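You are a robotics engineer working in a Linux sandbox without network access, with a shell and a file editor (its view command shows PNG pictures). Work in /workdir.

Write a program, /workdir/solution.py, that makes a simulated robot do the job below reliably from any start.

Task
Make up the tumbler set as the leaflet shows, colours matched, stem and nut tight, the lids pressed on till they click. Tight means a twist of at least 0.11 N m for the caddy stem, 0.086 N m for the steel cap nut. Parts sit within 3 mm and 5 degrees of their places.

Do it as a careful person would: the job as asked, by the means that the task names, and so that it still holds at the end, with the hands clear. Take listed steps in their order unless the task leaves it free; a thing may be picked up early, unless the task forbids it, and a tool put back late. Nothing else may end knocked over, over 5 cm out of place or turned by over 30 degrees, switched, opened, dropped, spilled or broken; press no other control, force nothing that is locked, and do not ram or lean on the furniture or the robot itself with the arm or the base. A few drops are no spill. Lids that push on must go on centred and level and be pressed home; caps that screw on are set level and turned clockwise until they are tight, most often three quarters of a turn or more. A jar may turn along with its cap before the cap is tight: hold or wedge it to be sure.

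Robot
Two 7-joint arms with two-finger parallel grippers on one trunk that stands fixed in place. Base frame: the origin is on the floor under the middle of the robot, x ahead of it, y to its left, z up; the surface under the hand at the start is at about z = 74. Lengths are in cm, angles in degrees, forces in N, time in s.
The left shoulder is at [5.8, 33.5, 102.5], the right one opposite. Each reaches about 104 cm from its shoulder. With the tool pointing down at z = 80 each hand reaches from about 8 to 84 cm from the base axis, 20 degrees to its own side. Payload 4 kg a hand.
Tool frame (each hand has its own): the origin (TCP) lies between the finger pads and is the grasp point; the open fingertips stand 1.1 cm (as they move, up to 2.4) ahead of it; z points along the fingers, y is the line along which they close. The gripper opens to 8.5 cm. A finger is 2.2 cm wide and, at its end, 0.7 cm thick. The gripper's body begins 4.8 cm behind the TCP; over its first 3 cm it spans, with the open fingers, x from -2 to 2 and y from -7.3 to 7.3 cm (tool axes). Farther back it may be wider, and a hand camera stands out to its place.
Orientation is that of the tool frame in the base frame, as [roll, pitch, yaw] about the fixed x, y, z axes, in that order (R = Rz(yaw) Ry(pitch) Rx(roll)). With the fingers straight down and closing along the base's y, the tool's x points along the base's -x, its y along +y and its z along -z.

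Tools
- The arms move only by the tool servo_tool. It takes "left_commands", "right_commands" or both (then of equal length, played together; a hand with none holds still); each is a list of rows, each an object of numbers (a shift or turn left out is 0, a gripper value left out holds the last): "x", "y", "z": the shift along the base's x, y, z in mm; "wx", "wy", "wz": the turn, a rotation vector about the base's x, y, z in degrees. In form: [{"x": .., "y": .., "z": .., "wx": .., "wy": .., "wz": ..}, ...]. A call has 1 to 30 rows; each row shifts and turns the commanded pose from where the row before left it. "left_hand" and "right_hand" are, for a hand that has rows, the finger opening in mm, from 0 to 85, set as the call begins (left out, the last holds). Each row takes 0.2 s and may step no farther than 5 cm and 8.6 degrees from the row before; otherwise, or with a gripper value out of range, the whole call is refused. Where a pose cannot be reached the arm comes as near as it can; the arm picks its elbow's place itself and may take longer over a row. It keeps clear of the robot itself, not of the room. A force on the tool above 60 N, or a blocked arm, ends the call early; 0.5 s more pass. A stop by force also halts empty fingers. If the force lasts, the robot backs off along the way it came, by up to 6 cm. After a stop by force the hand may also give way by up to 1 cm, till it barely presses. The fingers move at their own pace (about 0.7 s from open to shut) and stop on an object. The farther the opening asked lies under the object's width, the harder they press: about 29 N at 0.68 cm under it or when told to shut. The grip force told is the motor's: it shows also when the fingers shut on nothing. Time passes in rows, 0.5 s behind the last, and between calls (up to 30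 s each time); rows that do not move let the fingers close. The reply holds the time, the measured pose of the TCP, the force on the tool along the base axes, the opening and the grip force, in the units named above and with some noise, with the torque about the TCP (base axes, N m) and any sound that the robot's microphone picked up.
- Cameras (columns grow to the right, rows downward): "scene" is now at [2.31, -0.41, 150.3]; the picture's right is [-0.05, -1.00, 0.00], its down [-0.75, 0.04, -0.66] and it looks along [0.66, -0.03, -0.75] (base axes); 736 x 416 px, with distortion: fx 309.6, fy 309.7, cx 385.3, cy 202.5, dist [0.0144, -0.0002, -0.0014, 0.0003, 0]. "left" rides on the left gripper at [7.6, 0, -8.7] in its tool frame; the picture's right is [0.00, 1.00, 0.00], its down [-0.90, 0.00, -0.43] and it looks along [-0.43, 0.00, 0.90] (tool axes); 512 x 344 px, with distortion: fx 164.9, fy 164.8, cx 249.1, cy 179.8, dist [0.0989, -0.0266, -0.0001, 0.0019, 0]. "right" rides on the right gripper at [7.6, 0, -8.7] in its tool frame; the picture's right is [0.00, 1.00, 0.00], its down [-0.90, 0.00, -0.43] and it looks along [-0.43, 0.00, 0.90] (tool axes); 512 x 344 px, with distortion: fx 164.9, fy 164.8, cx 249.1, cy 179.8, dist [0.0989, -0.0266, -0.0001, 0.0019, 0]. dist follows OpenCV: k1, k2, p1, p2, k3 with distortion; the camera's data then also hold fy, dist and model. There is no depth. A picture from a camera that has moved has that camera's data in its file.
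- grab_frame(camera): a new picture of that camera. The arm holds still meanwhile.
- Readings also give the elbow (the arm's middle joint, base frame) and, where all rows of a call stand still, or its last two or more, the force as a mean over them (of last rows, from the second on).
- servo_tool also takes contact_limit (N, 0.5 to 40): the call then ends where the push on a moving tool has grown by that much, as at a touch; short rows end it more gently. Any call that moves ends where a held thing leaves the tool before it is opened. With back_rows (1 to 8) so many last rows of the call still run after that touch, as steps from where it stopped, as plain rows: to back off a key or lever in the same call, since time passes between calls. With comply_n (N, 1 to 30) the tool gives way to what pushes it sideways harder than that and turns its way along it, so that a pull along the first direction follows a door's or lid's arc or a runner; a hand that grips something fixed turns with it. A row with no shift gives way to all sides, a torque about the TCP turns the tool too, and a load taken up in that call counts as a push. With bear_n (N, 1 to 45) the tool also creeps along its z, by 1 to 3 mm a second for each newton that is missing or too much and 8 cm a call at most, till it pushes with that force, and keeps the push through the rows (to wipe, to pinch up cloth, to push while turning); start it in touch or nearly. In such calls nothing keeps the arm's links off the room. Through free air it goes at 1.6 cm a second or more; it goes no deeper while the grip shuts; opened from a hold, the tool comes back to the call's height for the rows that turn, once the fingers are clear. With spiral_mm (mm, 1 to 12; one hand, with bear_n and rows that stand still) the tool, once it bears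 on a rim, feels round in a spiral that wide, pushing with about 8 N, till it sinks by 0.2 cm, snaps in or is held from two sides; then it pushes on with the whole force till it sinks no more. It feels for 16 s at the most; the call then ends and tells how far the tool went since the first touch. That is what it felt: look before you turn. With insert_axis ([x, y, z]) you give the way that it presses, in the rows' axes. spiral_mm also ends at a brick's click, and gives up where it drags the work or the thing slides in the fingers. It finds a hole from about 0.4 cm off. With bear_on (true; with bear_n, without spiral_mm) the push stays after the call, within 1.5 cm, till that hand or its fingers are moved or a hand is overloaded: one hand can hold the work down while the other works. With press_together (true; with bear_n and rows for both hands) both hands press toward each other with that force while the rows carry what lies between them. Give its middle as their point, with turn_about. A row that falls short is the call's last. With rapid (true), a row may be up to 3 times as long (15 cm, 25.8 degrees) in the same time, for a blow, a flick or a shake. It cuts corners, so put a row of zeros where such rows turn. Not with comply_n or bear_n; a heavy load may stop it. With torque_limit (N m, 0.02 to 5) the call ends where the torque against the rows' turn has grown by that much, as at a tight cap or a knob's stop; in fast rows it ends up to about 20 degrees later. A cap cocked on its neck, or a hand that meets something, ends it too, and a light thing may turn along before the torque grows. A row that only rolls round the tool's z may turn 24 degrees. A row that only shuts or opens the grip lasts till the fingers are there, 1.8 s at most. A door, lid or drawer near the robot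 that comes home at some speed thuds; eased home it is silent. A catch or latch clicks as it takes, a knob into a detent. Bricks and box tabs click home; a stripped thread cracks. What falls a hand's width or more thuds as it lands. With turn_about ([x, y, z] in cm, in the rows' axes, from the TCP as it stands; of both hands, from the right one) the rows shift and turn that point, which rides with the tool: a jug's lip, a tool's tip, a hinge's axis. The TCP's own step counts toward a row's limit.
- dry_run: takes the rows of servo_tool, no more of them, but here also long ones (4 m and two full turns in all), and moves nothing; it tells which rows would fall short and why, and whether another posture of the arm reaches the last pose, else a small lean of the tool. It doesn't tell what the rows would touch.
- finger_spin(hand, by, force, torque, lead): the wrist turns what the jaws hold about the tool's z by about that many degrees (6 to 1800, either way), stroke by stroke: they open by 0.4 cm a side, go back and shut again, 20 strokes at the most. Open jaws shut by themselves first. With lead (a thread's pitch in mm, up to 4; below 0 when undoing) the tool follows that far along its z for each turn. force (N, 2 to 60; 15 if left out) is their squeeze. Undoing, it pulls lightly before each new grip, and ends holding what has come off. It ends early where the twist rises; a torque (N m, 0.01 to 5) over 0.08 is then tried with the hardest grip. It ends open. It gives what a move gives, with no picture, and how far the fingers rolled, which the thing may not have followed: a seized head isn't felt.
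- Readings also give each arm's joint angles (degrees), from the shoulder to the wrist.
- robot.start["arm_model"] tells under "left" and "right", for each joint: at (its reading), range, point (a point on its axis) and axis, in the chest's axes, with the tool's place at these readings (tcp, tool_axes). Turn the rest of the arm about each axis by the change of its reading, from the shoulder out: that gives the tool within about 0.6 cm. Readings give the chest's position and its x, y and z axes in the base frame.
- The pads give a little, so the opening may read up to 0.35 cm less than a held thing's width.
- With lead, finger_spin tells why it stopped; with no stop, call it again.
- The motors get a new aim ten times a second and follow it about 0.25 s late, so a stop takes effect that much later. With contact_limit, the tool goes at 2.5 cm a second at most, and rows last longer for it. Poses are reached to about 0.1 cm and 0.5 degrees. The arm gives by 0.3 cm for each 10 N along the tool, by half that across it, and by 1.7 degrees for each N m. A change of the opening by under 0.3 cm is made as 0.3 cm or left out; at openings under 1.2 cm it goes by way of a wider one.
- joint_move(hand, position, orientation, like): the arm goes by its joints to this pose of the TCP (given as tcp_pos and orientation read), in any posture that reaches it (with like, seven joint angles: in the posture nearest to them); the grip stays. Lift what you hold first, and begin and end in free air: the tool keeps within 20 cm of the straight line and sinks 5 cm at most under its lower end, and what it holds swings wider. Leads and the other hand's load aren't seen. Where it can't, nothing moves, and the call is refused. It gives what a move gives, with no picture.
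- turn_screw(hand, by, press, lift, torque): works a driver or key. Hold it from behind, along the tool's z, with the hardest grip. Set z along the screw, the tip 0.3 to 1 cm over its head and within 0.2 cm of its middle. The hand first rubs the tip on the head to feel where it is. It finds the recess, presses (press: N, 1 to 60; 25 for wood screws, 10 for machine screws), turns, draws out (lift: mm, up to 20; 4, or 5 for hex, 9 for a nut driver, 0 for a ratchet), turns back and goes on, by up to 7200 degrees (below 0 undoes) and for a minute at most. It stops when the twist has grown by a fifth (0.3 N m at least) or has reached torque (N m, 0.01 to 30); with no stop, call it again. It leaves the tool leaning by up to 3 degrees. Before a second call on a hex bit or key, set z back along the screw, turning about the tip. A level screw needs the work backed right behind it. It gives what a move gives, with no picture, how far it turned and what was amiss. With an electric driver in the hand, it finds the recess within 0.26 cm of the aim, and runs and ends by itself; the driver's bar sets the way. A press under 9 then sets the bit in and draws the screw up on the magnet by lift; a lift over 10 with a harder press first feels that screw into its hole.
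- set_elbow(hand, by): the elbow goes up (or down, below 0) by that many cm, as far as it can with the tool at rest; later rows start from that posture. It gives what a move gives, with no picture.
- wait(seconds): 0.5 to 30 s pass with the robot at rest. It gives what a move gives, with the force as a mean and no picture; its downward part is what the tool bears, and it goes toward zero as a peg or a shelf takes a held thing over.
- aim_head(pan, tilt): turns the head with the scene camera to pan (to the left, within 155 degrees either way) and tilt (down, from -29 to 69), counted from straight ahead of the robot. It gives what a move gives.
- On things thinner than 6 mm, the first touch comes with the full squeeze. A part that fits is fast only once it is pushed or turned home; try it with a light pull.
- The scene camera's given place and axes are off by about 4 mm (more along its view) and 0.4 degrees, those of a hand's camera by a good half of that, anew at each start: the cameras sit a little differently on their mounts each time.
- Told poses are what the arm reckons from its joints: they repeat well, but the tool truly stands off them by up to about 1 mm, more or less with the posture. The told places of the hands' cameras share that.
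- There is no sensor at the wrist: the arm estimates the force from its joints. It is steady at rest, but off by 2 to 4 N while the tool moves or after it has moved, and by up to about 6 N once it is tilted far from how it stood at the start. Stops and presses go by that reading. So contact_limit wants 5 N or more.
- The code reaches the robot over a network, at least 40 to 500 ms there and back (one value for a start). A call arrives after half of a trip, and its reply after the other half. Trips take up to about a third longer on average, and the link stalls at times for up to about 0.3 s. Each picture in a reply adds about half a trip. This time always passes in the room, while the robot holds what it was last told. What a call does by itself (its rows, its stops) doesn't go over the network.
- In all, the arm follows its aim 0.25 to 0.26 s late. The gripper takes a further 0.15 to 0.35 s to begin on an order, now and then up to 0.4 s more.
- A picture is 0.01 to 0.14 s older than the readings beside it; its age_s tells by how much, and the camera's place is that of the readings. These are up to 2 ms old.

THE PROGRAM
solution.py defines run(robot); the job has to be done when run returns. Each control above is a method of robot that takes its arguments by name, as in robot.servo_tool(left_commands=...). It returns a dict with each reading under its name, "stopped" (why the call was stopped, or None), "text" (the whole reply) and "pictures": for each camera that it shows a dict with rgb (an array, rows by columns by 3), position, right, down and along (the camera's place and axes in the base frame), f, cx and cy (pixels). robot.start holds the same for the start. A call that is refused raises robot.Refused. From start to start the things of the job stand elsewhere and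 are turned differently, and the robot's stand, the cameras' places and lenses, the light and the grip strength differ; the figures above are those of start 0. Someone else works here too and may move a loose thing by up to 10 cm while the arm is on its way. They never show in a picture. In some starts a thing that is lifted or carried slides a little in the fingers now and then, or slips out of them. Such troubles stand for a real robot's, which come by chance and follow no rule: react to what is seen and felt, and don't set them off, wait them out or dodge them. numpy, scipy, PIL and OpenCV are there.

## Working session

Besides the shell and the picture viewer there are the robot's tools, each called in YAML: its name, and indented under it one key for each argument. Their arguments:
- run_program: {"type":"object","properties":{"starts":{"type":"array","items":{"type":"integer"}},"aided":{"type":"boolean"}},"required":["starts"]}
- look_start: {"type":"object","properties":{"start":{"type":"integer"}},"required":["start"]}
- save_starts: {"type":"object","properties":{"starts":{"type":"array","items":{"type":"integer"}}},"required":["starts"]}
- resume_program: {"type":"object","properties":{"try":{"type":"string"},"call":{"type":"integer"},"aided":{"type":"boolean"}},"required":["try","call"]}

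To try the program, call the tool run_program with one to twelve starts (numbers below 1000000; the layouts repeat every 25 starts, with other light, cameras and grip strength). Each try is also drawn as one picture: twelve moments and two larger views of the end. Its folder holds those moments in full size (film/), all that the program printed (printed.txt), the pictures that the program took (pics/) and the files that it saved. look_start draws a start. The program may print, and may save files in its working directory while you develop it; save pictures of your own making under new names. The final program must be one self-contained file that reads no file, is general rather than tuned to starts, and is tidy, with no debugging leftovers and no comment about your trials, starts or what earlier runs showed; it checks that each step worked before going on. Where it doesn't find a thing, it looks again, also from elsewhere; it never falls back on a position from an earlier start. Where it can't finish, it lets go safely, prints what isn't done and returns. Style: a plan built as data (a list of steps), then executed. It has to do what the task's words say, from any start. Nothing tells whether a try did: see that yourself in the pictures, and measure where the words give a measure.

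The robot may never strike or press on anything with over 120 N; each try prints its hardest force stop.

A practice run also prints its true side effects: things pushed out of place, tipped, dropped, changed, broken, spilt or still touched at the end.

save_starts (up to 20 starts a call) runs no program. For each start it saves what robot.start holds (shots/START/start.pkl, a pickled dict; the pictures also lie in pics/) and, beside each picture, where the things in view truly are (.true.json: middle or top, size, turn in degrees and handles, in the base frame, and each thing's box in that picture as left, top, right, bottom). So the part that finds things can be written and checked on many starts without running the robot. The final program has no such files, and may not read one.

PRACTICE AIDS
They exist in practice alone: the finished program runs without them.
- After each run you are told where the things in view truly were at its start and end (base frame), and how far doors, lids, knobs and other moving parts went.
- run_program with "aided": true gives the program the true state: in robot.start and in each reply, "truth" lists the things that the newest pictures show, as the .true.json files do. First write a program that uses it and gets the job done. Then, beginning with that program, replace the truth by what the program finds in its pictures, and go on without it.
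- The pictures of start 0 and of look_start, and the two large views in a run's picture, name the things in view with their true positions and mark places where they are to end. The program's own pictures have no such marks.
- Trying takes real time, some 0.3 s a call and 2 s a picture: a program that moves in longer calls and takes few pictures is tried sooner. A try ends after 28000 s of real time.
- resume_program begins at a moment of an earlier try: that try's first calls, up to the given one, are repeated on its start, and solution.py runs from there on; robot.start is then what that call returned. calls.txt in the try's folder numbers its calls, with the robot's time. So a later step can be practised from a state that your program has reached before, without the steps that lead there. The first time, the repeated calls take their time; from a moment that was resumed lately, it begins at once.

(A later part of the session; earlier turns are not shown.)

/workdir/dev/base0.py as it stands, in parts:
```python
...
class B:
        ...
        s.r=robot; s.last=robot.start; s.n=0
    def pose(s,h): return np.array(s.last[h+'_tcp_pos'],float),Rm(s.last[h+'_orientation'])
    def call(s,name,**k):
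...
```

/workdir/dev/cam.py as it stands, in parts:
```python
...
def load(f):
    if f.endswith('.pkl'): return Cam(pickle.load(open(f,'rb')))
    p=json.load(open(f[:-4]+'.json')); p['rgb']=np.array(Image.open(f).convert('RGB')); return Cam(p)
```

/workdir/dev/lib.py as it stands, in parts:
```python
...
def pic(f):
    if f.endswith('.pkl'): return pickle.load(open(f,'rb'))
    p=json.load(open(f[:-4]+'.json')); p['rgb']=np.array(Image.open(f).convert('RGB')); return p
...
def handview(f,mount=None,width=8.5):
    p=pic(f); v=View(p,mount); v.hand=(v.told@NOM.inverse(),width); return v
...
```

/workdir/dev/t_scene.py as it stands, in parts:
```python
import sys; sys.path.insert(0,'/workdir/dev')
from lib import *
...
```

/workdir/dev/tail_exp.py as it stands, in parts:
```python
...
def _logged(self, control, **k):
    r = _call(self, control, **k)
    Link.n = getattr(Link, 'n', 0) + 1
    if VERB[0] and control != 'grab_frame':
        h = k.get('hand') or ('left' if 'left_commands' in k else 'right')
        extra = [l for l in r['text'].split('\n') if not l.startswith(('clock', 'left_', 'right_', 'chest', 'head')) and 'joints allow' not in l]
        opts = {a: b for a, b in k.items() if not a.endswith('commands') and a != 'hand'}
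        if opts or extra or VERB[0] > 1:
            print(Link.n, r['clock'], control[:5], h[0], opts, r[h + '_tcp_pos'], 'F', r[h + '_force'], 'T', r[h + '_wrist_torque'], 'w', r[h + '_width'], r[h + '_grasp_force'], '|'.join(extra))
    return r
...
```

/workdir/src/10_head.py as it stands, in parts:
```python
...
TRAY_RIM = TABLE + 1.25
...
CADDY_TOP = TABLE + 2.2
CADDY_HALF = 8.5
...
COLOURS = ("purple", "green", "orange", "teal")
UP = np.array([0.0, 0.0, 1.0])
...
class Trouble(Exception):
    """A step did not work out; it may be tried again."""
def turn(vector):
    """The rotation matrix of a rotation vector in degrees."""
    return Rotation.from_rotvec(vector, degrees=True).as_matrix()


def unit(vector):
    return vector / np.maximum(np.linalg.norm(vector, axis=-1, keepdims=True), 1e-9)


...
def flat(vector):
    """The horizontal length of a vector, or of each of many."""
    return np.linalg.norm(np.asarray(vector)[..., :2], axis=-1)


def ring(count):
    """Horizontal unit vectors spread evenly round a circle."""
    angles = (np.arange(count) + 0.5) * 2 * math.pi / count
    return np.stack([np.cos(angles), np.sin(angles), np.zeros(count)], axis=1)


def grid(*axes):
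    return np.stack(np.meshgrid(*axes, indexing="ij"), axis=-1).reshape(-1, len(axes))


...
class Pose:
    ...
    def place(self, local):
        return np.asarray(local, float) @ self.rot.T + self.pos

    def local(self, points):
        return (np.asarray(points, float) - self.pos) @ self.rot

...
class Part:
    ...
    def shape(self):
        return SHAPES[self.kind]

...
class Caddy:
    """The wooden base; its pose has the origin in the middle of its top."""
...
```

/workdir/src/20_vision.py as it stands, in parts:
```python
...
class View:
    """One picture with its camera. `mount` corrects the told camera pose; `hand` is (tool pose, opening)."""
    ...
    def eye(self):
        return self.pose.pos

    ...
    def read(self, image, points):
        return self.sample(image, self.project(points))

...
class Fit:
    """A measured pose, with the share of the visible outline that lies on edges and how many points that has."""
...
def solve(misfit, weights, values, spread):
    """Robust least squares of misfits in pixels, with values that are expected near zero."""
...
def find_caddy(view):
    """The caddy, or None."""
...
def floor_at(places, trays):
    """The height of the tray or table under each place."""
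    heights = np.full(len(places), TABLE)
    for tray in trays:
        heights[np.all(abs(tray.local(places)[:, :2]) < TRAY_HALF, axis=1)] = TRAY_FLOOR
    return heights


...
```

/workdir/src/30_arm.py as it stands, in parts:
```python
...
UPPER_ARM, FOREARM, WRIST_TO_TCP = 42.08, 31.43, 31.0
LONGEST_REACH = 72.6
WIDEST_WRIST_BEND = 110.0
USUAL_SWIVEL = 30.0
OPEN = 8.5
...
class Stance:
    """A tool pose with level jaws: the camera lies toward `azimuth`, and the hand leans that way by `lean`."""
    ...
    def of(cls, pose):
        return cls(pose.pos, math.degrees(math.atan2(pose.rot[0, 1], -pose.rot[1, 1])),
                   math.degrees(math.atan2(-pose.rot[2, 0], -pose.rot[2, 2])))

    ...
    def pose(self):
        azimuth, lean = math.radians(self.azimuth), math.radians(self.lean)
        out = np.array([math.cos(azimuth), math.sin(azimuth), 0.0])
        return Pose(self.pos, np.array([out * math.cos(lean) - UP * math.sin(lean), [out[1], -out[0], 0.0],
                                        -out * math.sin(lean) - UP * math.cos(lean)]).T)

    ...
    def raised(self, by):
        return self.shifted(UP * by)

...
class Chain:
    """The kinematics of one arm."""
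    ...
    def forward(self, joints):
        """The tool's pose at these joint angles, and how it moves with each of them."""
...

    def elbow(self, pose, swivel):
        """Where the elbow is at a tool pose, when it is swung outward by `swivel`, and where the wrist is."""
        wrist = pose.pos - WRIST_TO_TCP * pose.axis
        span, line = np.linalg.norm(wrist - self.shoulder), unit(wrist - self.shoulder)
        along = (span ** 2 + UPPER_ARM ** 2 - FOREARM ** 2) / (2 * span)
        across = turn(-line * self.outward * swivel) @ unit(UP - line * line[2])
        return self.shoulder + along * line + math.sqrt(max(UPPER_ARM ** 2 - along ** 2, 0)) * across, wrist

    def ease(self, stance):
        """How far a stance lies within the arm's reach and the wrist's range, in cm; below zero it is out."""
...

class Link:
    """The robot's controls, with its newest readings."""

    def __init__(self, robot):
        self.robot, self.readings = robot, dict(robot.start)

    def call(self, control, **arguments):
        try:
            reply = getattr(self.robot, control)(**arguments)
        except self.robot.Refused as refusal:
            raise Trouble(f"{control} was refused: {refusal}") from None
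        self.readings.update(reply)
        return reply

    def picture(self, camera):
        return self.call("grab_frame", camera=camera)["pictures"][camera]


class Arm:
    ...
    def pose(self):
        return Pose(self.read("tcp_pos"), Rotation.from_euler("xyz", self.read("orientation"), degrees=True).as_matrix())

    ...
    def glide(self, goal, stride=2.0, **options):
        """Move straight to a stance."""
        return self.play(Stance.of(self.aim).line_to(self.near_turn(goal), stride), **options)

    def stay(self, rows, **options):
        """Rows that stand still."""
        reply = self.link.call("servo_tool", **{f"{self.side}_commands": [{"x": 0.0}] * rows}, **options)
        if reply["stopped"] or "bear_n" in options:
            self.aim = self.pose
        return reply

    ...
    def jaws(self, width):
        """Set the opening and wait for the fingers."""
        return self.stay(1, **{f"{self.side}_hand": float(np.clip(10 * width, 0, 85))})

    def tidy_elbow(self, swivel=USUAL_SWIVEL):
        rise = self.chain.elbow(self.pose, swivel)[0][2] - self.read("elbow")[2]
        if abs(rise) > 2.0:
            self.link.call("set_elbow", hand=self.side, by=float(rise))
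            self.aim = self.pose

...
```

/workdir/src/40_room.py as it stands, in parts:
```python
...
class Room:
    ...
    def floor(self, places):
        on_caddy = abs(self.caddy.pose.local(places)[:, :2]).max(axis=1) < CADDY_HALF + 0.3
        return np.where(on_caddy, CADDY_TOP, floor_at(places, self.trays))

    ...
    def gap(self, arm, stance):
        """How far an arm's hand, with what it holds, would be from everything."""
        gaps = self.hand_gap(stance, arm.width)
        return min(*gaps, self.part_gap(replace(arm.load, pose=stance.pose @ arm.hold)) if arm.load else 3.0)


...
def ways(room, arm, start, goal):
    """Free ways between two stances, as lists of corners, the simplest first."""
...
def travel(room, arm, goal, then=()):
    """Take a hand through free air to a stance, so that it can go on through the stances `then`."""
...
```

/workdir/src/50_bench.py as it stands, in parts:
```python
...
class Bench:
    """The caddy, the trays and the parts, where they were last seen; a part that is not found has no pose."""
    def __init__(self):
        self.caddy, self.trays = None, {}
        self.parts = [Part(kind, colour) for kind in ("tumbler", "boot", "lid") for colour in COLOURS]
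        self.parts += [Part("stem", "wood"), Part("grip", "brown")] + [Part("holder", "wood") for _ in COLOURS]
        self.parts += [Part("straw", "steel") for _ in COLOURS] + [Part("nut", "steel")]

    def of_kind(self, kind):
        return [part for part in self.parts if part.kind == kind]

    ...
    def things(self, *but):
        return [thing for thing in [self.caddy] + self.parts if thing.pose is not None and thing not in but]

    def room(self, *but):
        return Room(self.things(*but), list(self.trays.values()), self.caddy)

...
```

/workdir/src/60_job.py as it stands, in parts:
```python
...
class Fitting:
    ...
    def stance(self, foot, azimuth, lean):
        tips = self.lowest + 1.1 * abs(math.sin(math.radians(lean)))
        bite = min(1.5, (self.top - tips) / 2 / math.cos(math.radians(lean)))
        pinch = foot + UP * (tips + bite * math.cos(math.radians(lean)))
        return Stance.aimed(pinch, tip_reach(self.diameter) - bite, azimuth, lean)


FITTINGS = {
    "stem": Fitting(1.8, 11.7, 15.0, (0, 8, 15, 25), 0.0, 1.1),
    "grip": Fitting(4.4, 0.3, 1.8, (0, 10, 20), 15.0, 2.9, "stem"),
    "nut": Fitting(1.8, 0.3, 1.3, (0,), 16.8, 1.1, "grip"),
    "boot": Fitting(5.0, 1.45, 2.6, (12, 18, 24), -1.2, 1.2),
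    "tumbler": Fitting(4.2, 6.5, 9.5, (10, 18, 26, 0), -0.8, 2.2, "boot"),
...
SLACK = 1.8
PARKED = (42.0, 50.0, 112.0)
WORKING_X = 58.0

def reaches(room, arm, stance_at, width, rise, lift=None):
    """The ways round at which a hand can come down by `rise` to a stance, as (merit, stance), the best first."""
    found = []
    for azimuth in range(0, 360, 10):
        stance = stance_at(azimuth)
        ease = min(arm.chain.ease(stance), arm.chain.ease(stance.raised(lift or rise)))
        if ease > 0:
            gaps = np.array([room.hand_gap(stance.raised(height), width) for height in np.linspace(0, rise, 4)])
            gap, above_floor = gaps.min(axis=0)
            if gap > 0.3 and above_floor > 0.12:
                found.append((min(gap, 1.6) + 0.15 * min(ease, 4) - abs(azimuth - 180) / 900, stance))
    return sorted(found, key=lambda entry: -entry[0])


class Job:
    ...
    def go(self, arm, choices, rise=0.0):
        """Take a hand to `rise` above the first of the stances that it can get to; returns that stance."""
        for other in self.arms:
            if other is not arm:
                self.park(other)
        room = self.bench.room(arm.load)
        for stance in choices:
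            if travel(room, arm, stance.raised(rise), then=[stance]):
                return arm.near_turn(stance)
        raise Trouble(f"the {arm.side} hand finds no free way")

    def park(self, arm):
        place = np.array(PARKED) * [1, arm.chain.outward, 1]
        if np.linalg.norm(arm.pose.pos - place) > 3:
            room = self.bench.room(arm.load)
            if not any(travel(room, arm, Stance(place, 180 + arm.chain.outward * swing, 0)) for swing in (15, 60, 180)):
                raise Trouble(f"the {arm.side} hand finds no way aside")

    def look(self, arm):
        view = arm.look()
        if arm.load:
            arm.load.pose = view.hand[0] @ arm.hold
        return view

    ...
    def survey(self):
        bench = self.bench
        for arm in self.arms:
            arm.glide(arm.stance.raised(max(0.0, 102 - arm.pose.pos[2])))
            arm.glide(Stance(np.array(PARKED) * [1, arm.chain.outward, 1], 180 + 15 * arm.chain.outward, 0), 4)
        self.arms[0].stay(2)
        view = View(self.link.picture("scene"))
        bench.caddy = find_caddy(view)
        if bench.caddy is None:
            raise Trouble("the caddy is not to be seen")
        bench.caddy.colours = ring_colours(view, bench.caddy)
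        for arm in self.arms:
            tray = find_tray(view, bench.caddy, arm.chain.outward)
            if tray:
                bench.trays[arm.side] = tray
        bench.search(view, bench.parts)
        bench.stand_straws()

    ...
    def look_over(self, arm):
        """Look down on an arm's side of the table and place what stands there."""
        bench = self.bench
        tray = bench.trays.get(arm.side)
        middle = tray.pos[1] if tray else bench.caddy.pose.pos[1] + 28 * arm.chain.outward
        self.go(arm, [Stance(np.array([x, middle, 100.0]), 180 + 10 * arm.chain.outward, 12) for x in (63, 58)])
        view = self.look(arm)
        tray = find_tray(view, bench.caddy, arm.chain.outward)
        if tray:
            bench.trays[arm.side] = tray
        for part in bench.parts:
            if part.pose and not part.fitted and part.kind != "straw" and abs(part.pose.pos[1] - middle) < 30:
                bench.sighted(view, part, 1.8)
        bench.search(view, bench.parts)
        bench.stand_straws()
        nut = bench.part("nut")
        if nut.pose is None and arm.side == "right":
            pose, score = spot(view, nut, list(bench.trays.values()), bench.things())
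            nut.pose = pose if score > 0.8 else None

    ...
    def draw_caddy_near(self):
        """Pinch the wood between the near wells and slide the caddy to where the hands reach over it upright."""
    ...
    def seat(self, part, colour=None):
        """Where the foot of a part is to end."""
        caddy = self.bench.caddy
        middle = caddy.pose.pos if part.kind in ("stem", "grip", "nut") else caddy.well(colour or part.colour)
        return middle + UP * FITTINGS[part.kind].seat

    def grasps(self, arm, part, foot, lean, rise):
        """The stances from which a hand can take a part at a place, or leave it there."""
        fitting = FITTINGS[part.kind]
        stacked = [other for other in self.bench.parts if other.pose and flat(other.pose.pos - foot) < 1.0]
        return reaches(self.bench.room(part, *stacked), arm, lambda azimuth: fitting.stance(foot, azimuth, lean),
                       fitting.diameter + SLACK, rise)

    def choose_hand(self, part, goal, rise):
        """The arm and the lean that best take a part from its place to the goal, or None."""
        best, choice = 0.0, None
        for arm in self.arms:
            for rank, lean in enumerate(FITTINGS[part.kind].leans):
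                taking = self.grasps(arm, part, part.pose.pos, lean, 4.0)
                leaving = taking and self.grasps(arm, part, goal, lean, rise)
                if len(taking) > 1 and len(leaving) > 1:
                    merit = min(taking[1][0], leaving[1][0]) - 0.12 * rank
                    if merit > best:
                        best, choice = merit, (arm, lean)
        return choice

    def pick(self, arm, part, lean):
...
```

run_program:
  starts: [4]

```text
start 4: the program crashed; ended at 13 s after 7 calls; force stops 0; side effects: none; picture: runs/008_start4/film.png
truly, at the start (base frame, cm): tumbler caddy middle [67.6, 0.0, 75.6], turned -90.0 degrees; teal silicone boot middle [66.7, 38.4, 75.9], turned 71.0 degrees; teal tumbler middle [68.4, 25.5, 79.3], turned -90.0 degrees; steel straw middle [74.1, -17.6, 81.7], turned -94.0 degrees; orange silicone boot middle [53.4, 33.5, 75.9], turned -90.0 degrees; orange tumbler middle [76.1, 25.5, 79.3], turned -90.0 degrees; steel straw middle [73.7, -22.8, 81.7], turned -94.0 degrees; green silicone boot middle [60.9, 22.5, 75.9], turned -90.0 degrees; green tumbler middle [55.1, 40.6, 79.3], turned 6.0 degrees; steel straw middle [73.4, -28.0, 81.7], turned -94.0 degrees; purple silicone boot middle [53.5, 24.8, 75.9], turned 165.0 degrees; purple tumbler middle [74.9, 34.6, 79.3], turned 20.0 degrees; steel straw middle [73.0, -33.1, 81.7], turned -94.0 degrees; round caddy grip middle [57.5, -38.8, 75.5], turned 134.0 degrees; teal tumbler lid middle [65.7, -30.0, 75.4], turned 153.0 degrees; orange tumbler lid middle [61.0, -18.1, 75.4], turned -94.0 degrees
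truly, at the end (base frame, cm): tumbler caddy middle [67.6, 0.0, 75.6], turned -90.0 degrees; teal silicone boot middle [66.7, 38.4, 75.9], turned 71.0 degrees; teal tumbler middle [68.4, 25.5, 79.3], turned -90.0 degrees; steel straw middle [74.1, -17.6, 81.7], turned -94.0 degrees; orange silicone boot middle [53.4, 33.5, 75.9], turned -90.0 degrees; orange tumbler middle [76.1, 25.5, 79.3], turned -90.0 degrees; steel straw middle [73.7, -22.8, 81.7], turned -94.0 degrees; green silicone boot middle [60.9, 22.5, 75.9], turned -90.0 degrees; green tumbler middle [55.1, 40.6, 79.3], turned 6.0 degrees; steel straw middle [73.4, -28.0, 81.7], turned -94.0 degrees; purple silicone boot middle [53.5, 24.8, 75.9], turned 165.0 degrees; purple tumbler middle [74.9, 34.6, 79.3], turned 20.0 degrees; steel straw middle [73.0, -33.1, 81.7], turned -94.0 degrees; round caddy grip middle [57.5, -38.8, 75.5], turned 134.0 degrees; teal tumbler lid middle [65.7, -30.0, 75.4], turned 153.0 degrees; orange tumbler lid middle [61.0, -18.1, 75.4], turned -94.0 degrees
Traceback (most recent call last):
  File "solution.py", line 1273, in run
    job.get_bearings(); print([(p.name, p.pose and p.pose.pos.round(2).tolist()) for p in job.bench.parts], job.bench.caddy.pose.pos, [a.mount.pos for a in job.arms])
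    ~~~~~~~~~~~~~~~~^^
  File "solution.py", line 1142, in get_bearings
    pose = self.calibrate(arm)
  File "solution.py", line 1107, in calibrate
    self.go(arm, [Stance(caddy.pose.pos + np.array(offset) * [1, side, 1] - [back, 0, 0], 180 + side * swing, lean)
    ~~~~~~~^^^^^^^^^^^^^^^^^^^^^^^^^^^^^^^^^^^^^^^^^^^^^^^^^^^^^^^^^^^^^^^^^^^^^^^^^^^^^^^^^^^^^^^^^^^^^^^^^^^^^^^^
  File "solution.py", line 1068, in go
    raise Trouble(f"the {arm.side} hand finds no free way")
<run_path>.Trouble: the left hand finds no free way
```

```bash
cd /workdir && cat > dev/fake.py <<'E'
"""Kinematic stand-in for planner tests (dev only)."""
import sys; sys.path.insert(0,'/workdir/dev')
from lib import *
class Refused(Exception): pass
class Fake:
    Refused=Refused
    def __init__(s,n):
        s.start=pickle.load(open(f'/workdir/shots/{n}/start.pkl','rb')); s.clock=0; s.calls=0
        s.C={h:Chain(s.start,h) for h in ('left','right')}; s.q={h:np.array(s.start[h+'_joint angles']) for h in s.C}
        s.aim={h:s.C[h].forward(s.q[h])[0] for h in s.C}; s.w={h:8.5 for h in s.C}
    def elbow(s,h,q):
        C=s.C[h]; link=Pose(np.zeros(3))
        for p,r in list(zip(C.points,turn(C.axes*(q-C.rest)[:,None])))[:3]: link=link@Pose(p-r@p,r)
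        return link.place(C.points[3])
    def reply(s):
        r=dict(stopped=None,text='',clock=s.clock); s.calls+=1
        for h in s.C:
            t=s.C[h].forward(s.q[h])[0]
            r.update({h+'_tcp_pos':t.pos,h+'_orientation':Rotation.from_matrix(t.rot).as_euler('xyz',degrees=True),h+'_joint angles':s.q[h],h+'_width':s.w[h],h+'_elbow':s.elbow(h,s.q[h]),h+'_force':np.zeros(3)})
        return r
    def ik(s,h,g):
        C=s.C[h]; q=s.q[h]
        for _ in range(3):
            t,J=C.forward(q); m=np.r_[(g.pos-t.pos)/100,Rotation.from_matrix(g.rot@t.rot.T).as_rotvec()]
            q=q+np.degrees(J.T@np.linalg.solve(J@J.T+1e-5*np.eye(6),m))
        if np.any(q<C.limits[:,0]-.5) or np.any(q>C.limits[:,1]+.5): print('   FAKE: limit',h,q.round())
        s.q[h]=q
    def servo_tool(s,**k):
        for h in s.C:
            if h+'_hand' in k: s.w[h]=k[h+'_hand']/10
            for r in k.get(h+'_commands',[]):
                d=np.array([r.get(a,0) for a in 'xyz'])/10; w=np.array([r.get('w'+a,0) for a in 'xyz'])
                if np.linalg.norm(d)>5 or np.linalg.norm(w)>8.6: raise Refused(f'row too long {d} {w}')
                s.aim[h]=Pose(s.aim[h].pos+d,turn(w)@s.aim[h].rot); s.clock+=.2
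                if d.any() or w.any(): s.ik(h,s.aim[h])
        s.clock+=.9; return s.reply()
    def set_elbow(s,hand,by):
        C=s.C[hand]; goal=s.elbow(hand,s.q[hand])[2]+by
        for _ in range(80):
            q=s.q[hand]; n=np.linalg.svd(C.forward(q)[1])[2][-1]*2; z=s.elbow(hand,q)[2]
            c=min((q+n,q-n),key=lambda x:abs(s.elbow(hand,x)[2]-goal))
            if abs(s.elbow(hand,c)[2]-goal)>=abs(z-goal) or np.any(c<C.limits[:,0]) or np.any(c>C.limits[:,1]): break
            s.q[hand]=c; s.ik(hand,s.aim[hand])
        s.clock+=2; return s.reply()
    def grab_frame(s,camera): return dict(pictures={camera:s.scene})
E
cat > /tmp/t.py <<'E'
import sys; sys.path.insert(0,'dev')
from fake import *
f=Fake(4); f.scene=pic('runs/005_start4/x_scene.pkl'); job=Job(f); job.survey()
for arm in job.arms:
    side=arm.chain.outward; caddy=job.bench.caddy
    print(arm.read('joint angles'))
    for offset, swing, lean in (((-3, 0, 12), 0, 5), ((-1, 0, 5), 0, 28), ((-3, 3, 7), 80, 10), ((-3, -2, 7), -25, 15)):
        st=Stance(caddy.pose.pos + np.array(offset) * [1, side, 1], 180 + side * swing, lean); room=job.bench.room()
        print(arm.side,arm.chain.ease(st),room.gap(arm,st),room.gap(arm,arm.stance),[len(w) for w in ways(room,arm,arm.stance,st)],travel(room,arm,st),arm.read('joint angles').round())
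E
python /tmp/t.py; cat runs/008_start4/calls.txt
```

```text
   FAKE: limit right [-29.   9. -17.  85.   3.  86. 180.]
   FAKE: limit right [-32.  10. -15.  82.   3.  87. 184.]
   FAKE: limit right [-35.  12. -13.  79.   3.  89. 188.]
[105.75 -46.85  70.48  81.35  47.12 110.17 142.13]
left 5.806542832225304 3.0 3.0 [2, 6, 8, 8, 6, 8, 8, 6, 8, 8] False [102. -23. 105.  81.  22.  92. 170.]
left 12.933670093717176 3.0 3.0 [2, 4, 6, 8, 8, 6, 8, 8, 6, 8, 8] True [ 56.  56.  39.  79. -29.  30. 164.]
left 4.260318003293094 3.0 3.0 [2, 4, 6, 8, 8, 6, 8, 8, 6, 8, 8] True [ 48.  69.  56.  43. -41.  85.  86.]
left 11.58319052896151 3.0 3.0 [2, 4, 6, 8, 8, 6, 8, 8, 6, 8, 8] True [  62.   72.   80.   69.  -77.   75. -149.]
[-35.36  12.09 -12.85  79.5    2.67  88.7  187.81]
   FAKE: limit right [-32.  12. -14.  82.   3.  86. 184.]
   FAKE: limit right [-29.  13. -16.  84.   4.  83. 180.]
right 5.991691866191019 3.0 3.0 [2, 6, 8, 8, 6, 8, 8, 6, 8, 8] True [ 23.  55. -19.  51.  19.  72. 141.]
right 12.678904610367255 3.0 3.0 [2, 4, 6, 8, 8, 6, 8, 8, 6, 8, 8] True [ 34.  50.  -2.  81.  36.  30. 116.]
right 4.462185783748168 3.0 3.0 [2, 4, 6, 8, 8, 6, 8, 8, 6, 8, 8] True [ 21.  65. -33.  45.  38.  82.  55.]
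right 11.787304137375841 3.0 3.0 [2, 4, 6, 8, 8, 6, 8, 8, 6, 8, 8] True [  9.  62. -52.  68.  57.  59. 141.]
1 1.3 s servo_tool
2 4.2 s servo_tool
3 5.1 s servo_tool
4 8.0 s servo_tool
5 9.8 s servo_tool
6 10.0 s grab_frame
7 13.0 s set_elbow
```

```bash
cd /workdir && python - <<'E'
p='/workdir/src/30_arm.py'; s=open(p).read()
s=s.replace("USUAL_SWIVEL = 30.0","USUAL_SWIVEL = 45.0")
a=s.index("    def elbow(self, pose, swivel):"); b=s.index("class Link:")
s=s[:a]+'''    def posture(self, pose):
        """Where the elbow and the wrist are at a tool pose, with the elbow swung outward as usual."""
        wrist = pose.pos - WRIST_TO_TCP * pose.axis
        span, line = np.linalg.norm(wrist - self.shoulder), unit(wrist - self.shoulder)
        along = (span ** 2 + UPPER_ARM ** 2 - FOREARM ** 2) / (2 * span)
        across = turn(-line * self.outward * USUAL_SWIVEL) @ unit(UP - line * line[2])
        return self.shoulder + along * line + math.sqrt(max(UPPER_ARM ** 2 - along ** 2, 0)) * across, wrist

    def ease(self, stance):
        """How far a stance lies within the arm's reach and the wrist's bend, in cm; below zero it is out."""
        pose = stance.pose
        elbow, wrist = self.posture(pose)
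        bend = math.degrees(math.acos(np.clip(unit(wrist - elbow) @ pose.axis, -1, 1)))
        span = np.linalg.norm(wrist - self.shoulder)
        return min(LONGEST_REACH - span, span - 32, (WIDEST_WRIST_BEND - bend) / 2, (bend - 18) / 2)

    def roll(self, stance):
        """The angle of the last joint at a stance."""
        pose = stance.pose
        elbow, wrist = self.posture(pose)
        hinge = np.cross(wrist - elbow, pose.axis) @ pose.rot
        return math.degrees(math.atan2(-self.outward * hinge[0], -hinge[1]))


'''+s[b:]
s=s.replace('''    def tidy_elbow(self, swivel=USUAL_SWIVEL):
        rise = self.chain.elbow(self.pose, swivel)[0][2] - self.read("elbow")[2]
        if abs(rise) > 2.0:''','''    def tidy_elbow(self):
        rise = self.chain.posture(self.pose)[0][2] - self.read("elbow")[2]
        if abs(rise) > 2.0:''')
open(p,'w').write(s)
p='/workdir/src/40_room.py'; s=open(p).read()
s=s.replace('''        on_caddy = abs(self.caddy.pose.local(places)[:, :2]).max(axis=1) < CADDY_HALF + 0.3
        return np.where(on_caddy, CADDY_TOP, floor_at(places, self.trays))''','''        heights = floor_at(places, self.trays)
        if self.caddy.pose:
            heights[abs(self.caddy.pose.local(places)[:, :2]).max(axis=1) < CADDY_HALF + 0.3] = CADDY_TOP
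        return heights''')
open(p,'w').write(s)
p='/workdir/src/50_bench.py'; s=open(p).read()
s=s.replace("self.caddy, self.trays = None, {}","self.caddy, self.trays = Caddy(None), {}")
open(p,'w').write(s)
p='/workdir/src/60_job.py'; s=open(p).read()
s=s.replace("PARKED = (42.0, 50.0, 112.0)","PARKED = (42.0, 52.0, 104.0)")
s=s.replace('''        if ease > 0:
            gaps''','''        roll = arm.chain.roll(stance)
        if ease > 0 and abs(roll) < 162:
            gaps''')
s=s.replace("- abs(azimuth - 180) / 900, stance))","- abs(roll - 130) / 700, stance))")
s=s.replace("for swing in (15, 60, 180)):","for swing in (45, 90, 180)):")
s=s.replace('''        for arm in self.arms:
            arm.glide(arm.stance.raised(max(0.0, 102 - arm.pose.pos[2])))
            arm.glide(Stance(np.array(PARKED) * [1, arm.chain.outward, 1], 180 + 15 * arm.chain.outward, 0), 4)
        self.arms[0].stay(2)
        view = View(self.link.picture("scene"))
        bench.caddy = find_caddy(view)
        if bench.caddy is None:
            raise Trouble("the caddy is not to be seen")
''','''        for arm in self.arms:
            self.park(arm)
        view = View(self.link.picture("scene"))
        caddy = find_caddy(view)
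        if caddy is None:
            raise Trouble("the caddy is not to be seen")
        bench.caddy.pose = caddy.pose
''')
s=s.replace("((-3, 0, 12), 0, 5), ((-1, 0, 5), 0, 28), ((-3, 3, 7), 80, 10), ((-3, -2, 7), -25, 15)","((-3, 0, 12), 0, 5), ((-1, 0, 5), 0, 30), ((-3, -3, 7), 55, 10), ((-1, -3, 7), 110, 0)")
s=s.replace("180 + 10 * arm.chain.outward, 12)","180 + 15 * arm.chain.outward, 12)")
s+='''
    def hand_over(self, part, goal, rise):
        """Leave a part on a free spot from which the other hand can take it to the goal."""
        bench, source = self.bench, part.pose
        room = bench.room(part)
        spots = grid(np.arange(50.0, 76, 2), bench.caddy.pose.pos[1] + np.arange(-30.0, 31, 2), [0])
        spots[:, 2] = room.floor(spots)
        reach = part.shape.radius + 1.5
        level = np.all([room.floor(spots + reach * spoke) == spots[:, 2] for spoke in ring(12)], axis=0)
        tall = room.points[room.points[:, 2] > TRAY_RIM + 0.1]
        spots = [spot for spot in spots[level & (spots[:, 2] < CADDY_TOP)]
                 if flat(tall - spot).min() > part.shape.radius + 2.5 and flat(room.points - spot).min() > reach]
        for spot in sorted(spots, key=lambda spot: max(flat(spot - arm.chain.shoulder) for arm in self.arms))[:12]:
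            first = self.choose_hand(part, source.pos, spot, 2.0)
            if first and self.choose_hand(part, spot, goal, rise):
                arm, lean = first
                self.pick(arm, part, lean)
                self.put_down(arm, spot)
                return
        raise Trouble(f"neither hand can bring the {part.name} to its place")
'''
s=s.replace("def choose_hand(self, part, goal, rise):","def choose_hand(self, part, source, goal, rise):").replace("taking = self.grasps(arm, part, part.pose.pos, lean, 4.0)","taking = self.grasps(arm, part, source, lean, 4.0)")
open(p,'w').write(s)
E
cat > dev/t_plan.py <<'E'
import sys; sys.path.insert(0,'/workdir/dev')
from fake import *
class J(Job):
    def look(s,arm):
        if arm.load: arm.load.pose=arm.pose@arm.hold
    def measure_caddy(s,*a): return True
    def put_down(s,arm,foot,rise=2.0,fitted=False):
        part=arm.load; lean=round(arm.stance.lean)
        arm.glide(arm.stance.raised(4))
        st=s.go(arm,[x for _,x in s.grasps(arm,part,foot,lean,rise)],rise); arm.glide(st); arm.jaws(FITTINGS[part.kind].diameter+SLACK)
        part.pose=Pose(foot); part.fitted=fitted; arm.load=None; arm.glide(st.raised(4)); s.log+=f' {part.colour[0]}{part.kind[0]}:{arm.side[0]}{lean}/{st.azimuth%360:.0f}'
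Bench.sighted=lambda *a:True
def measure_(v,t,p,*a,**k): return Fit(p,1,99)
for n in map(int,sys.argv[1:]):
    t0=time.time(); f=Fake(n); f.scene=pic(f'/workdir/runs/005_start{n}/x_scene.pkl'); job=J(f); job.log=''; job.survey(); b=job.bench
    b.part('nut').pose=spot(handview(f'/workdir/runs/005_start{n}/x_r0.pkl'),b.part('nut'),list(b.trays.values()),b.things())[0]
    m=measure; measure=measure_
    try:
        for arm in job.arms:
            side=arm.chain.outward
            for offset,swing,lean in ((-3, 0, 12), 0, 5), ((-1, 0, 5), 0, 30), ((-3, -3, 7), 55, 10), ((-1, -3, 7), 110, 0):
                job.go(arm,[Stance(b.caddy.pose.pos+np.array(offset)*[1,side,1]-[back,0,0],180+side*swing,lean) for back in (0,3,6)])
        job.draw_caddy_near()
        order=[(b.part(k),None) for k in ('stem','grip','nut')]+[(b.part(k,c),c) for k in ('boot','tumbler','lid') for c in COLOURS]+list(zip(b.of_kind('straw'),COLOURS))
        for part,c in order:
            try:
                goal=job.seat(part,c); rise=FITTINGS[part.kind].depth+1.2
                ch=job.choose_hand(part,part.pose.pos,goal,rise)
                if ch is None: job.hand_over(part,goal,rise); job.log+='*'; ch=job.choose_hand(part,part.pose.pos,goal,rise)
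                job.pick(ch[0],part,ch[1]); job.put_down(ch[0],goal,rise,True)
            except Trouble as e:
                job.log+=f' [{part.name} {c}: {e}]'; part.pose=Pose(goal)
                for a in job.arms: a.load=None
    except Trouble as e: job.log+=f' [{e}]'
    measure=m
    print(n,job.log,f'calls {f.calls} clock {f.clock:.0f} cpu {time.time()-t0:.0f}')
E
python - <<'E'
import sys; sys.path.insert(0,'/workdir/dev')
from lib import *
for n in (0,2):
  s=pickle.load(open(f'/workdir/shots/{n}/start.pkl','rb'))
  for side in ('left','right'):
    C=Chain(s,side); q=np.array(s[side+'_joint angles']); t,_=C.forward(q); print(q[6],C.roll(Stance.of(t)))
E
timeout 500 python dev/t_plan.py 4 2
```

```text
160.0 136.3069842406576
140.5 126.86184300393171
146.6 121.95787908533518
138.2 125.53586721612564
4  [the left hand finds no free way] calls 6 clock 13 cpu 2
2  [the left hand finds no way aside] calls 15 clock 38 cpu 1
```

```bash
cd /workdir && cat > /tmp/t.py <<'E'
import sys; sys.path.insert(0,'dev')
from fake import *
for n in (4,2):
    f=Fake(n); f.scene=pic(f'runs/005_start{n}/x_scene.pkl'); job=Job(f); print([a.read('joint angles') for a in job.arms]); job.survey()
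    for arm in job.arms:
        side=arm.chain.outward; caddy=job.bench.caddy
        print(arm.read('joint angles'),arm.stance,arm.read('elbow'),arm.chain.posture(arm.pose)[0])
        for offset, swing, lean in ((-3, 0, 12), 0, 5), ((-1, 0, 5), 0, 30), ((-3, -3, 7), 55, 10), ((-1, -3, 7), 110, 0):
            st=Stance(caddy.pose.pos + np.array(offset) * [1, side, 1], 180 + side * swing, lean); room=job.bench.room()
            print(arm.side,round(arm.chain.ease(st),1),round(arm.chain.roll(st)),[len(w) for w in ways(room,arm,arm.stance,st)],travel(room,arm,st),arm.read('joint angles').round())
        try: job.park(arm)
        except Trouble as e: print(e)
E
python /tmp/t.py
```

```text
[array([139.1, -48.5,  83.9,  93.1,  48.1,  92.4, 124.3]), array([  8. ,  20.5, -30.8,  78.9,  10.4,  83.4, 141.6])]
[ 99.64 -31.41 100.09  92.61  31.16  82.53 132.64] Stance(pos=array([ 42.,  52., 104.]), azimuth=-134.99993324359883, lean=6.986470974746206e-05) [ 10.84  53.87 138.71] [ 10.86  55.52 137.47]
left 5.8 128 [2, 4, 6, 8, 8, 6, 8, 8, 6, 8, 8] False [100. -31. 100.  93.  31.  83. 133.]
left 16.6 90 [2, 4, 6, 8, 8, 6, 8, 8, 6, 8, 8] False [100. -31. 100.  93.  31.  83. 133.]
left 3.2 72 [2, 6, 8, 8, 6, 8, 8, 6, 8, 8] False [100. -31. 100.  93.  31.  83. 133.]
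left 1.4 27 [2, 6, 8, 8, 6, 8, 8, 6, 8, 8] False [100. -31. 100.  93.  31.  83. 133.]
[-74.57  32.25 -76.13  89.46  31.46  83.11 131.65] Stance(pos=array([ 42., -52., 104.]), azimuth=134.99944992489583, lean=0.00022211302424539922) [ 10.84 -54.4  138.39] [ 10.97 -56.31 137.51]
right 6.0 129 [2, 4, 6, 8, 8, 6, 8, 8, 6, 8, 8] True [ 12.  64. -58.  50.  54.  82. 127.]
right 16.9 90 [2, 4, 6, 8, 8, 6, 8, 8, 6, 8, 8] True [ 13.  59. -44.  82.  81.  51.  91.]
right 3.4 72 [2, 4, 6, 8, 8, 6, 8, 8, 6, 8, 8] True [ 22.  71. -53.  40.  59.  87.  71.]
right 1.5 27 [2, 4, 6, 8, 8, 6, 8, 8, 6, 8, 8] True [ 20.  73. -52.  30.  49.  87.  26.]
[array([ -0.1,  16.4, -33.4,  84.4,   9. ,  82. , 146.6]), array([-30.4,  21.5, -72.1,  86.7,  20.5,  86.6, 138.2])]
[-75.41  34.86 -80.35  89.49  34.45  84.93 128.63] Stance(pos=array([ 42.,  52., 104.]), azimuth=-134.99953682248716, lean=-3.0135678115856045e-05) [ 10.91  56.04 137.38] [ 10.97  56.33 137.51]
left 3.5 130 [2, 6, 8, 8, 6, 8, 8, 6, 8, 8] True [ 19.  68. -59.  40.  57.  86. 127.]
left 13.9 92 [2, 4, 6, 8, 8, 6, 8, 8, 6, 8, 8] True [ 18.  62. -46.  75.  81.  56.  92.]
left 0.6 77 [2, 4, 6, 8, 8, 6, 8, 8, 6, 8, 8] True [ 31.  75. -48.  25.  55.  91.  76.]
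left -1.0 36 [6, 8, 8, 6, 8, 8, 6, 8, 8] True [ 31.  78. -40.   9.  39.  94.  33.]
the left hand finds no way aside
[-75.81  37.51 -84.27  89.48  37.35  86.92 125.68] Stance(pos=array([ 42., -52., 104.]), azimuth=134.99986572181936, lean=8.002663965001234e-05) [ 11.09 -57.63 136.25] [ 10.96 -56.28 137.46]
right 7.2 129 [2, 4, 6, 8, 8, 6, 8, 8, 6, 8, 8] True [  7.  65. -64.  55.  59.  83. 125.]
right 18.3 90 [2, 4, 6, 8, 8, 6, 8, 8, 6, 8, 8] True [ 14.  54. -35.  86.  76.  43.  92.]
right 4.9 71 [2, 4, 6, 8, 8, 6, 8, 8, 6, 8, 8] True [ 17.  69. -54.  47.  60.  85.  69.]
right 2.8 27 [2, 4, 6, 8, 8, 6, 8, 8, 6, 8, 8] True [ 15.  71. -53.  38.  49.  85.  25.]
```

```bash
cd /workdir && python - <<'E'
import pickle
for n in range(25):
    s=pickle.load(open(f'shots/{n}/start.pkl','rb')); print(n,*[[round(x) for x in s[h+k]] for h in ('left','right') for k in ('_tcp_pos','_joint angles')])
E
```

```text
0 [47, 27, 104] [-17, 20, -36, 88, 12, 76, 160] [53, -12, 101] [3, 34, -38, 73, 20, 80, 140]
1 [49, 24, 104] [-4, 20, -22, 85, 7, 77, 161] [49, -24, 103] [-26, 32, -64, 85, 28, 81, 142]
2 [43, 16, 108] [0, 16, -33, 84, 9, 82, 147] [41, -20, 109] [-30, 22, -72, 87, 20, 87, 138]
3 [42, 18, 110] [4, 12, -22, 84, 5, 84, 153] [44, -14, 108] [-2, 20, -40, 81, 13, 84, 141]
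4 [48, 26, 102] [139, -48, 84, 93, 48, 92, 124] [44, -12, 108] [8, 20, -31, 79, 10, 83, 142]
5 [52, 27, 101] [-31, 41, -74, 83, 39, 85, 138] [52, -17, 99] [-7, 33, -44, 82, 23, 75, 141]
6 [48, 25, 107] [-4, 18, -21, 82, 7, 81, 163] [50, -21, 100] [-16, 30, -50, 87, 24, 74, 144]
7 [43, 15, 108] [-1, 17, -36, 83, 10, 82, 145] [47, -27, 106] [-37, 34, -79, 86, 34, 87, 139]
8 [43, 15, 108] [-8, 20, -48, 83, 15, 84, 140] [51, -19, 105] [-12, 30, -49, 77, 22, 83, 145]
9 [54, 29, 99] [-27, 35, -53, 83, 28, 76, 152] [52, -16, 101] [-4, 32, -41, 77, 21, 78, 143]
10 [50, 22, 102] [-18, 28, -50, 85, 22, 76, 146] [44, -14, 106] [-2, 21, -42, 84, 14, 80, 140]
11 [40, 22, 109] [133, -26, 88, 92, 25, 89, 134] [44, -13, 106] [2, 20, -36, 84, 12, 80, 142]
12 [47, 27, 103] [-33, 29, -65, 89, 27, 79, 146] [44, -14, 107] [-2, 20, -41, 83, 13, 81, 140]
13 [42, 18, 109] [2, 12, -25, 86, 5, 83, 153] [44, -14, 108] [-2, 20, -40, 82, 12, 83, 142]
14 [44, 12, 106] [6, 20, -31, 82, 10, 81, 142] [50, -22, 100] [-22, 32, -58, 87, 28, 76, 141]
15 [50, 21, 99] [-25, 41, -71, 87, 39, 80, 131] [50, -20, 102] [-17, 32, -56, 82, 26, 80, 141]
16 [44, 14, 106] [4, 18, -32, 84, 10, 80, 144] [49, -24, 100] [-27, 33, -64, 89, 30, 77, 140]
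17 [49, 23, 104] [-9, 23, -33, 83, 12, 78, 156] [43, -17, 108] [-9, 18, -45, 84, 12, 84, 144]
18 [48, 26, 107] [-24, 22, -49, 82, 17, 83, 155] [44, -13, 108] [5, 20, -32, 80, 11, 83, 142]
19 [50, 22, 107] [0, 21, -21, 79, 8, 82, 159] [42, -18, 110] [-12, 16, -48, 83, 12, 86, 145]
20 [43, 17, 109] [0, 15, -32, 84, 8, 83, 148] [51, -18, 102] [-10, 31, -47, 79, 22, 79, 143]
21 [53, 34, 99] [-40, 47, -79, 84, 46, 86, 142] [43, -16, 107] [-7, 19, -44, 86, 13, 81, 142]
22 [45, 10, 106] [14, 21, -24, 80, 8, 81, 142] [52, -31, 102] [-34, 34, -62, 84, 30, 80, 151]
23 [53, 31, 101] [-34, 40, -68, 81, 37, 83, 147] [52, -25, 101] [-22, 33, -54, 83, 27, 77, 148]
24 [50, 22, 105] [-24, 34, -68, 79, 31, 87, 138] [45, -11, 110] [13, 20, -24, 75, 8, 87, 144]
```

```bash
cd /workdir && python - <<'E'
p='/workdir/src/60_job.py'; s=open(p).read()
a=s.index("    def park(self, arm):"); b=s.index("    def look(self, arm):")
s=s[:a]+'''    def park(self, arm):
        """Take a hand aside, out of the other's way and the scene camera's view."""
        parked = Stance(np.array(PARKED) * [1, arm.chain.outward, 1], 180 + 45 * arm.chain.outward, 0)
        shoulder_upright = arm.read("joint angles")[1] > 0
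        if shoulder_upright and (np.linalg.norm(arm.pose.pos - parked.pos) < 3
                                 or travel(self.bench.room(arm.load), arm, parked)):
            return
        if arm.pose.pos[2] < 99:
            raise Trouble(f"the {arm.side} hand finds no way aside")
        arm.swing_to(parked, PARKED_JOINTS)

'''+s[b:]
s=s.replace("WORKING_X = 58.0","PARKED_JOINTS = (-75, 34, -79, 89, 33, 84, 130)\nWORKING_X = 58.0")
s=s.replace("            if travel(room, arm, stance.raised(rise), then=[stance]):","            if arm.chain.ease(stance.raised(rise)) > 0 and travel(room, arm, stance.raised(rise), then=[stance]):")
open(p,'w').write(s)
p='/workdir/src/30_arm.py'; s=open(p).read()
s=s.replace('''    def tidy_elbow(self):''','''    def swing_to(self, stance, joints):
        """Go by the joints to a stance, in the posture nearest to the given one."""
        orientation = Rotation.from_matrix(stance.pose.rot).as_euler("xyz", degrees=True)
        self.link.call("joint_move", hand=self.side, position=stance.pos.tolist(), orientation=orientation.tolist(),
                       like=list(joints))
        self.aim = self.pose

    def tidy_elbow(self):''')
open(p,'w').write(s)
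E
cat >> dev/fake.py <<'E'
    def joint_move(s,hand,position,orientation,like):
        s.q[hand]=np.array(like,float); s.aim[hand]=Pose(np.array(position),Rotation.from_euler('xyz',orientation,degrees=True).as_matrix()); s.ik(hand,s.aim[hand]); s.ik(hand,s.aim[hand]); return s.reply()
E
(timeout 560 python dev/t_plan.py 4 2 1 3 5 6 > /tmp/a.txt 2>&1 &  timeout 560 python dev/t_plan.py 7 8 9 10 11 12 > /tmp/b.txt 2>&1; wait); cat /tmp/a.txt /tmp/b.txt | cut -c1-600
```

```text
Traceback (most recent call last):
  File "/workdir/dev/t_plan.py", line 29, in <module>
    if ch is None: job.hand_over(part,goal,rise); job.log+='*'; ch=job.choose_hand(part,part.pose.pos,goal,rise)
                   ~~~~~~~~~~~~~^^^^^^^^^^^^^^^^
  File "<string>", line 1264, in hand_over
  File "<string>", line 1236, in pick
  File "<string>", line 445, in measure
  File "<string>", line 419, in best_match
AttributeError: 'NoneType' object has no attribute 'edges'
7  [the left hand finds no free way] calls 11 clock 25 cpu 1
Traceback (most recent call last):
  File "/workdir/dev/t_plan.py", line 29, in <module>
    if ch is None: job.hand_over(part,goal,rise); job.log+='*'; ch=job.choose_hand(part,part.pose.pos,goal,rise)
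                   ~~~~~~~~~~~~~^^^^^^^^^^^^^^^^
  File "<string>", line 1264, in hand_over
  File "<string>", line 1236, in pick
  File "<string>", line 445, in measure
  File "<string>", line 419, in best_match
AttributeError: 'NoneType' object has no attribute 'edges'
```

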